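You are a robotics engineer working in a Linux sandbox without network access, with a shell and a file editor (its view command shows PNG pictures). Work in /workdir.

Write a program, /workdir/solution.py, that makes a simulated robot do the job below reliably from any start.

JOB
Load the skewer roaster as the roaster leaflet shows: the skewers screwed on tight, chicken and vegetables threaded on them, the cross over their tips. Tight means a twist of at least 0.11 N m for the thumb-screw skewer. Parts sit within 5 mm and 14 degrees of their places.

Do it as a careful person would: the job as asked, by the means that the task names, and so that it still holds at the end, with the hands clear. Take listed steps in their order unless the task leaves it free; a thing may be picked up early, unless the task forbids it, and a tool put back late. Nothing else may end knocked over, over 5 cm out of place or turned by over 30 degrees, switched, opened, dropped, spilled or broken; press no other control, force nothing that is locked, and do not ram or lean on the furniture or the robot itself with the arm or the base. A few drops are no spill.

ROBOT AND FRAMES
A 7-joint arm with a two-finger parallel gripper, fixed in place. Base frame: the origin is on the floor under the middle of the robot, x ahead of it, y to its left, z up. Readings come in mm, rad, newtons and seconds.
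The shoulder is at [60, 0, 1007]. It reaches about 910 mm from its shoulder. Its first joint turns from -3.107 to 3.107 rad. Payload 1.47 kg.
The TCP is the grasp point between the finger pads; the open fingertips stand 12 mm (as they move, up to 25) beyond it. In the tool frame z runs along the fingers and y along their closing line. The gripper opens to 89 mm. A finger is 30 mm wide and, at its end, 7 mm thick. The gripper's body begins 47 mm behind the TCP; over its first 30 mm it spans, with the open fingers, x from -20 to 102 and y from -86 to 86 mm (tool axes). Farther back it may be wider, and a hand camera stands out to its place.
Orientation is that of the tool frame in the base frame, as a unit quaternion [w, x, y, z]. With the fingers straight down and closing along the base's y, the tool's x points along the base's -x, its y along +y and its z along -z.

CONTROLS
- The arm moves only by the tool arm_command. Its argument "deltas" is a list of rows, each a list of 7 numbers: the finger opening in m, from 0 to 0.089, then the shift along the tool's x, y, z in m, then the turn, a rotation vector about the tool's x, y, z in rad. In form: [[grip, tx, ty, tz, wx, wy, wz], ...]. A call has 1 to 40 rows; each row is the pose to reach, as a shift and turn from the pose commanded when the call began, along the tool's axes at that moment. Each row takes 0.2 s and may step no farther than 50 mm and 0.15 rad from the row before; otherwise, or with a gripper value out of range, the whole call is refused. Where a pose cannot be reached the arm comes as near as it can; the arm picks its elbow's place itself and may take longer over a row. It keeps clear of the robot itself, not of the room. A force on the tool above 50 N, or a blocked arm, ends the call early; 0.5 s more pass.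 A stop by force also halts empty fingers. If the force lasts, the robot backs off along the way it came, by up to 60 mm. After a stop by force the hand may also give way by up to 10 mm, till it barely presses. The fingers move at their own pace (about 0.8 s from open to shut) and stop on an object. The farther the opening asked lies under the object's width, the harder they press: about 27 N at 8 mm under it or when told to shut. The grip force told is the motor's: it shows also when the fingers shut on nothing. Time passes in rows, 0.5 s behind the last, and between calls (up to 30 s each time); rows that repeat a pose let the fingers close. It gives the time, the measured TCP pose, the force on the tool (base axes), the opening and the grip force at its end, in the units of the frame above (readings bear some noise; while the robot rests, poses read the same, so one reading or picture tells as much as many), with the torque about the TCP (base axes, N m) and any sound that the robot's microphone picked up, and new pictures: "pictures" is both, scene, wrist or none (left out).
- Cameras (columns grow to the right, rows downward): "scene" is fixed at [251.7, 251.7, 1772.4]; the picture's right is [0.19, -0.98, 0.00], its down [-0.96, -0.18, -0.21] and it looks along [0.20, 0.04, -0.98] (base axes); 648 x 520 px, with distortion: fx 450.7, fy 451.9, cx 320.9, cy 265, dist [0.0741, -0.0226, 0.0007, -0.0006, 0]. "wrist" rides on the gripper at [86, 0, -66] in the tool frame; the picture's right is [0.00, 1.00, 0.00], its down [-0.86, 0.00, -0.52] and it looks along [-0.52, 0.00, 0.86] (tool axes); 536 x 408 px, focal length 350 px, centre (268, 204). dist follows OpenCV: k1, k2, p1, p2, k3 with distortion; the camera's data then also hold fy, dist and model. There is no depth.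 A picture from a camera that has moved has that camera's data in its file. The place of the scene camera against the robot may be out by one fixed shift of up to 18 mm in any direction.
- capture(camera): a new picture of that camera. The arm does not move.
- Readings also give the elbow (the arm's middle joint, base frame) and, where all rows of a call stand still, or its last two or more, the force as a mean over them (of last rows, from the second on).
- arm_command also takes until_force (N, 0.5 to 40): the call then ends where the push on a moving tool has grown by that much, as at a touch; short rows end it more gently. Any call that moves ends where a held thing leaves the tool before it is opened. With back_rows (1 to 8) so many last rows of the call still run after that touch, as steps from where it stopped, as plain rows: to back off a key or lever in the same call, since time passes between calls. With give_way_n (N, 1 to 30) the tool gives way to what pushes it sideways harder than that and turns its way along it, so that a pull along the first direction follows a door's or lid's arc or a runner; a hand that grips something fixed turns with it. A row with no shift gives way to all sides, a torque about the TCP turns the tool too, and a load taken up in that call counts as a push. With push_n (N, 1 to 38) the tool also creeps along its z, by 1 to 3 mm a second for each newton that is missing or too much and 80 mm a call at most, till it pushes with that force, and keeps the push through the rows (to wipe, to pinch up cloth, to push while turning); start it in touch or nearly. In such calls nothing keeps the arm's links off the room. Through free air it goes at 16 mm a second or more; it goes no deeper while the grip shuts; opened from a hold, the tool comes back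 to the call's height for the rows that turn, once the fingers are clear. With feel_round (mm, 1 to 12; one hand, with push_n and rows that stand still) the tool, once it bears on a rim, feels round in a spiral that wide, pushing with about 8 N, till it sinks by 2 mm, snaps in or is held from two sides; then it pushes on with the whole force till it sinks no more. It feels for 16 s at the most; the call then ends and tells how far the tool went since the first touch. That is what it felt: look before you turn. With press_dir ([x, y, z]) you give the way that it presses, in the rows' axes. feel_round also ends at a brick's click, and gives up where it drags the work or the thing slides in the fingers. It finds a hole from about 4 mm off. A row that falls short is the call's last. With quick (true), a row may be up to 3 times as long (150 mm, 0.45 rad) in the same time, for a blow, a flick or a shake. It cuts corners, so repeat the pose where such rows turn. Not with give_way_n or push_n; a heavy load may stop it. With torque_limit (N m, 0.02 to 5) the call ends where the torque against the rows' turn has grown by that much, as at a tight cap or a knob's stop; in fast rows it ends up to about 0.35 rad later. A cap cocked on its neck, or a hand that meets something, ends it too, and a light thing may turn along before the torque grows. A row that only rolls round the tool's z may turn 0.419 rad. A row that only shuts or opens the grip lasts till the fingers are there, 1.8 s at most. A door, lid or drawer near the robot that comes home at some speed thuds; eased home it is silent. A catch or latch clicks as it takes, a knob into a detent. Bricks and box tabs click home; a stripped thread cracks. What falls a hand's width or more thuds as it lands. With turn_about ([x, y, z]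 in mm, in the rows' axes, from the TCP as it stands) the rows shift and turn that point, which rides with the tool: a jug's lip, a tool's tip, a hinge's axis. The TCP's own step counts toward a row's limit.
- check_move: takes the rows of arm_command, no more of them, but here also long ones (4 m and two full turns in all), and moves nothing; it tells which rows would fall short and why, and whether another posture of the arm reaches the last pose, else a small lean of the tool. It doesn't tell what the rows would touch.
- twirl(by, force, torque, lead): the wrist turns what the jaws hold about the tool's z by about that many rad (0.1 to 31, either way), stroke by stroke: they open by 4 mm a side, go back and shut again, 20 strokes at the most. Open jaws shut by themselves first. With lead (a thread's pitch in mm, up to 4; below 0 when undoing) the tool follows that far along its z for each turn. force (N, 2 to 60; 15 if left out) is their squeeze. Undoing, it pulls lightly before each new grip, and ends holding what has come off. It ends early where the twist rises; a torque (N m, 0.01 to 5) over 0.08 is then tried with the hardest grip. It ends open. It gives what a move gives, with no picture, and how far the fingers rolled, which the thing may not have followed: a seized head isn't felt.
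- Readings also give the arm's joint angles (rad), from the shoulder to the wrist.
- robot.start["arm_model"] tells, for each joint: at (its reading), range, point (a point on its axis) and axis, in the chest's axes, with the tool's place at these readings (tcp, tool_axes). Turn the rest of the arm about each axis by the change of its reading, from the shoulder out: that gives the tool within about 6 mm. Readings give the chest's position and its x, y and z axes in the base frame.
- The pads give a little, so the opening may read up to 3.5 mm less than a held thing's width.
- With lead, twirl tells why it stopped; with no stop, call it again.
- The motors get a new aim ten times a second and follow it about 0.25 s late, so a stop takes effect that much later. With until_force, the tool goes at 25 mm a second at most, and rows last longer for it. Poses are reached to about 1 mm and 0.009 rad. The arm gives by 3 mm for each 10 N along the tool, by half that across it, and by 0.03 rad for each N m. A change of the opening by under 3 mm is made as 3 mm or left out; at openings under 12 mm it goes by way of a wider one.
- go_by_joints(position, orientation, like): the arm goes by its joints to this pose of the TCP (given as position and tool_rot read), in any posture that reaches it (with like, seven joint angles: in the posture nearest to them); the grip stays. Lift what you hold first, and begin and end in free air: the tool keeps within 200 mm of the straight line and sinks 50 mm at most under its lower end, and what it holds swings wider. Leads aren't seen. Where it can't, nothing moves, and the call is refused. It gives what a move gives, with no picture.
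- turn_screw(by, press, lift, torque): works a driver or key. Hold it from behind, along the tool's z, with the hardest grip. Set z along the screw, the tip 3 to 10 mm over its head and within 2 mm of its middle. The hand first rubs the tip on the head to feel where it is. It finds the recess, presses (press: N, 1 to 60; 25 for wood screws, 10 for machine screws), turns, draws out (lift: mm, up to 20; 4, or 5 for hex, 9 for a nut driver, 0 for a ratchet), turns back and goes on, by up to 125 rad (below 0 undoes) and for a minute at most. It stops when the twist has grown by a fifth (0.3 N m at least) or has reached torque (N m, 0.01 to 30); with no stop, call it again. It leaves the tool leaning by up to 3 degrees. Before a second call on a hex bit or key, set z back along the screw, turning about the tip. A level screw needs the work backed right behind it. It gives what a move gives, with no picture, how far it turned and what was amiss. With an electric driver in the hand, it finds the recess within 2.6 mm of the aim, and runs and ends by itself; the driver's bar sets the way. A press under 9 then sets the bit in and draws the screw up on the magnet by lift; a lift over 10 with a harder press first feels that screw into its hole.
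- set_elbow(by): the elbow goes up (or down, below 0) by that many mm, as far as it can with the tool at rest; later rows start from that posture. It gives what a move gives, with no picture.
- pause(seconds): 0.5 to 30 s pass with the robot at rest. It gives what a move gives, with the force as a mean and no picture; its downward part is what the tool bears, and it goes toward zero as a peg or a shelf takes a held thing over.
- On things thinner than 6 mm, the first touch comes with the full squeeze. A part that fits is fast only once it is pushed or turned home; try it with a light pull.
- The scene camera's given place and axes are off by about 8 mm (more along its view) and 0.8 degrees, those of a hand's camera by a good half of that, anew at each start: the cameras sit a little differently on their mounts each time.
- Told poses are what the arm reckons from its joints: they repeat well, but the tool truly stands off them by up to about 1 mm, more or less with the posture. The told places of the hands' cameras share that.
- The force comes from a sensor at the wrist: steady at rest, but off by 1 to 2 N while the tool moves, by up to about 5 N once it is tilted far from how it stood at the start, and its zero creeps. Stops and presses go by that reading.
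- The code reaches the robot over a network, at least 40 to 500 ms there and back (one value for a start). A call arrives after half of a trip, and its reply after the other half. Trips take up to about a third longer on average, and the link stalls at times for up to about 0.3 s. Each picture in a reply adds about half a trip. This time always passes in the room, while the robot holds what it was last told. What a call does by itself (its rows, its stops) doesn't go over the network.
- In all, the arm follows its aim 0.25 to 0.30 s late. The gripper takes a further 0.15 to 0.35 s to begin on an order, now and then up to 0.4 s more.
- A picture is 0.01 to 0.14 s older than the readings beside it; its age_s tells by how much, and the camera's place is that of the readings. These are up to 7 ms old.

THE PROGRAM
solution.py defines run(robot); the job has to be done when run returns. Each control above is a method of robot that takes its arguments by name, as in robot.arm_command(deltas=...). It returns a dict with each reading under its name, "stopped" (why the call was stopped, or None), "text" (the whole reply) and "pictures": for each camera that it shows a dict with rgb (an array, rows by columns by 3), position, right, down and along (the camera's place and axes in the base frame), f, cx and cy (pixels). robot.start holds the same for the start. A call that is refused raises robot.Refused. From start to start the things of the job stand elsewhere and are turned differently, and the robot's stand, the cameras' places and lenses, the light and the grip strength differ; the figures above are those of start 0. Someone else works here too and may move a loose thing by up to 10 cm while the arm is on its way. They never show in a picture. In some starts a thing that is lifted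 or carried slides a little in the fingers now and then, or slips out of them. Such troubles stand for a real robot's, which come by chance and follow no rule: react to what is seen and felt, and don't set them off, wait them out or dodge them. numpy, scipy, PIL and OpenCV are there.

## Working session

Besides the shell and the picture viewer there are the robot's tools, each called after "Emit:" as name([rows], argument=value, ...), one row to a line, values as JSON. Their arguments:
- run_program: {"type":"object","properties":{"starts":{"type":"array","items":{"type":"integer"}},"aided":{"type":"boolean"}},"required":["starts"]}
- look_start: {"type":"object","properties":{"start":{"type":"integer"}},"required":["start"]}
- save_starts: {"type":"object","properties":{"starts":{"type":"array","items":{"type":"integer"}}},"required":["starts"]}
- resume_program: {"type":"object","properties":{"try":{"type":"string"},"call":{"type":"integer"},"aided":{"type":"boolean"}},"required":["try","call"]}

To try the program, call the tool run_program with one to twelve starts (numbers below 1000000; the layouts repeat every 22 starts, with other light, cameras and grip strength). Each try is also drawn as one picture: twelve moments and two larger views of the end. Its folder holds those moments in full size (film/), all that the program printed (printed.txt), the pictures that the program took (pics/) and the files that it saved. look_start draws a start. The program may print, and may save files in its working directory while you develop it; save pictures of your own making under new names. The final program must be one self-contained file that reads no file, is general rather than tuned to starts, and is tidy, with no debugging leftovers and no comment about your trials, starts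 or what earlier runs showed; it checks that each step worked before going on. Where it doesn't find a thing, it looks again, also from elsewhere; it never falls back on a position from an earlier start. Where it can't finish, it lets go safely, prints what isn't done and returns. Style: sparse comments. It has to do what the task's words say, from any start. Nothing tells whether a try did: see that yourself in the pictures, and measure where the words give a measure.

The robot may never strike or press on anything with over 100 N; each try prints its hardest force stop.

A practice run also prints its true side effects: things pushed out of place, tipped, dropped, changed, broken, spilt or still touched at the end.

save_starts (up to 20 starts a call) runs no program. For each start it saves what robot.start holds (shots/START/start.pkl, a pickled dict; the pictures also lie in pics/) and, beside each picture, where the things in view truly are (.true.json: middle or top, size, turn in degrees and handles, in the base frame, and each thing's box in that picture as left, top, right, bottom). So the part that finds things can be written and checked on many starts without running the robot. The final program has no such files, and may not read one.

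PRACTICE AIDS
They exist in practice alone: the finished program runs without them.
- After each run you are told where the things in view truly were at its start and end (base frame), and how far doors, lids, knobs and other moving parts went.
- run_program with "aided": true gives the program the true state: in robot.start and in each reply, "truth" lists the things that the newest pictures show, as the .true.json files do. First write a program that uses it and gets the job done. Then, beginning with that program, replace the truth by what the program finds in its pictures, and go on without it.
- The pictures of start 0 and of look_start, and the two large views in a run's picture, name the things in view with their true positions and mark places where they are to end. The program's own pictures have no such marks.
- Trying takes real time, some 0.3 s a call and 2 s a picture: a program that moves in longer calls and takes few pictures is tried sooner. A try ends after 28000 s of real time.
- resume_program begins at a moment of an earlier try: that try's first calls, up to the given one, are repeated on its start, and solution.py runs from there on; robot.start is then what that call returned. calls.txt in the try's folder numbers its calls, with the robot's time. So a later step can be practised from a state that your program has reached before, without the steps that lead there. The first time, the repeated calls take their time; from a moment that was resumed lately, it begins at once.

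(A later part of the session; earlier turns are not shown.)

View /workdir/v/end45.png

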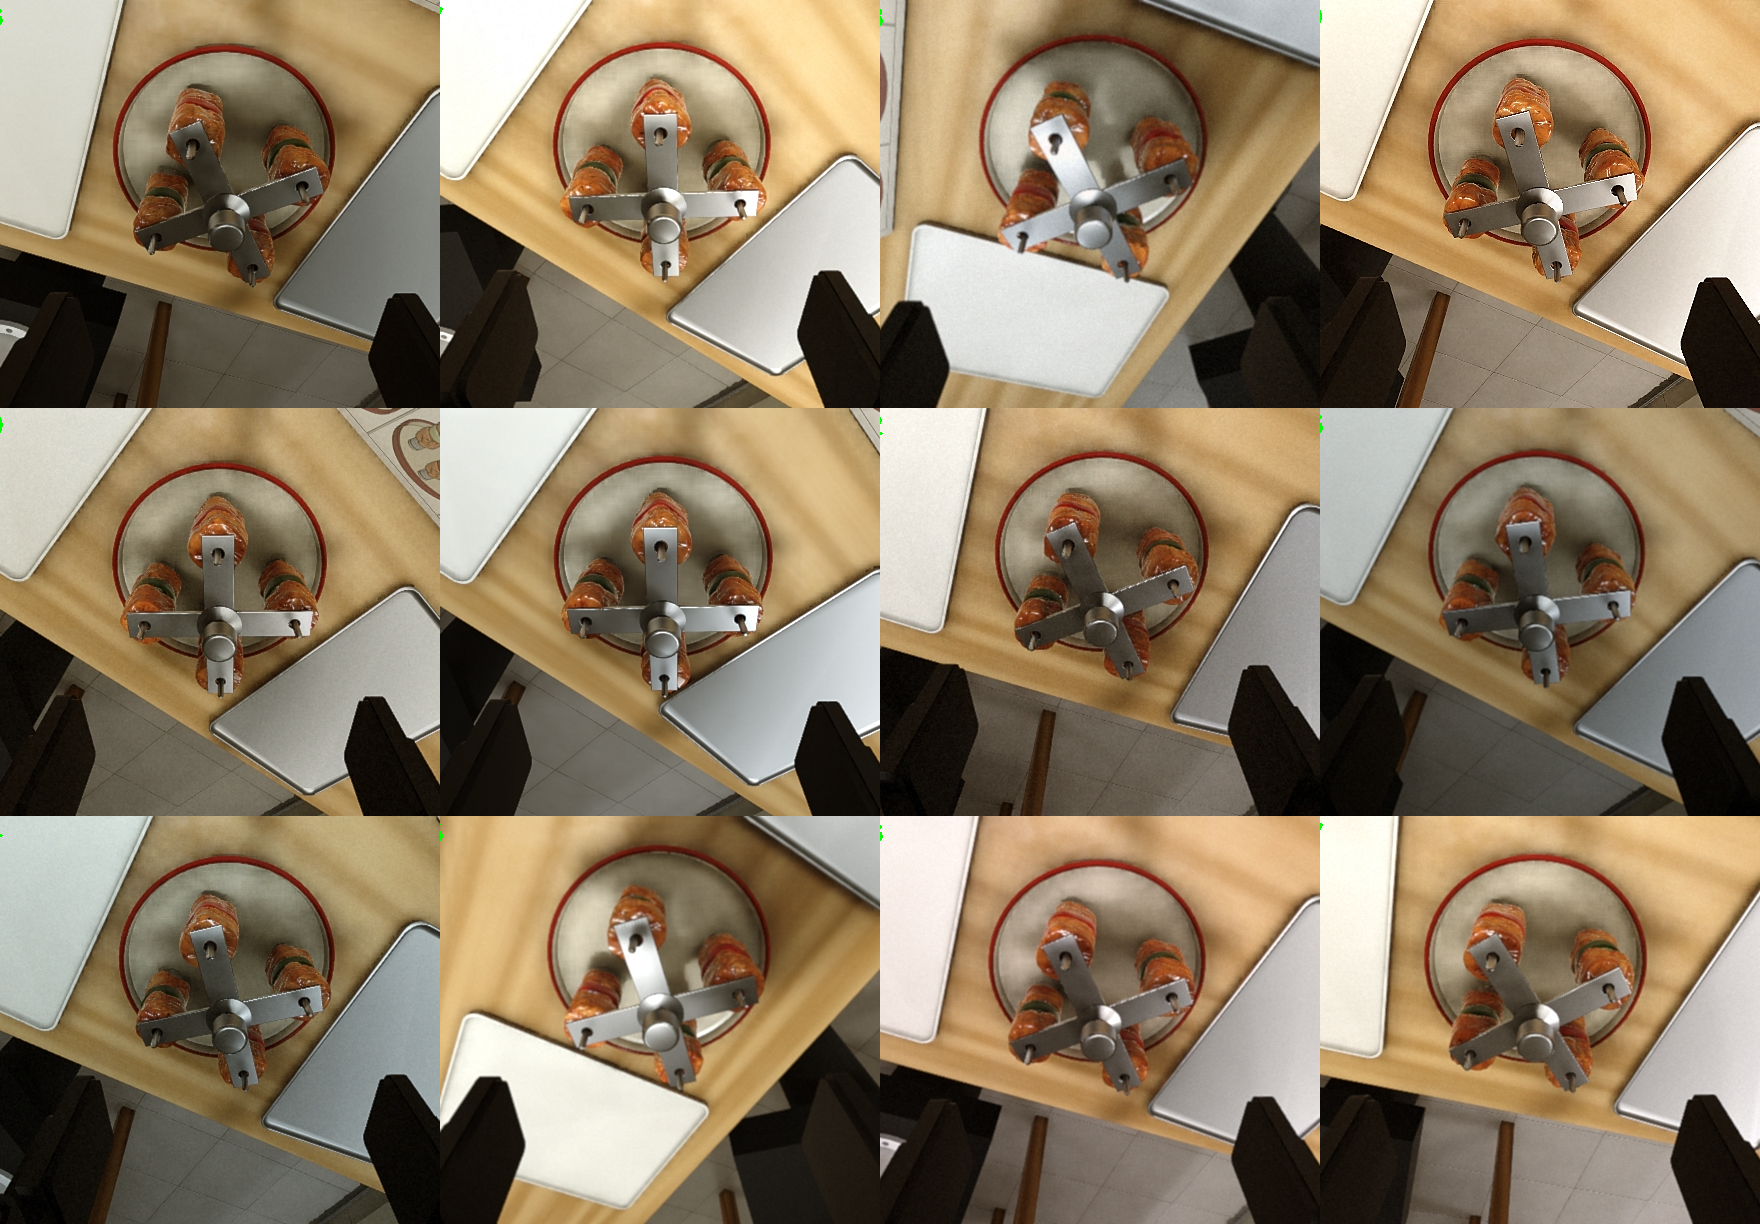

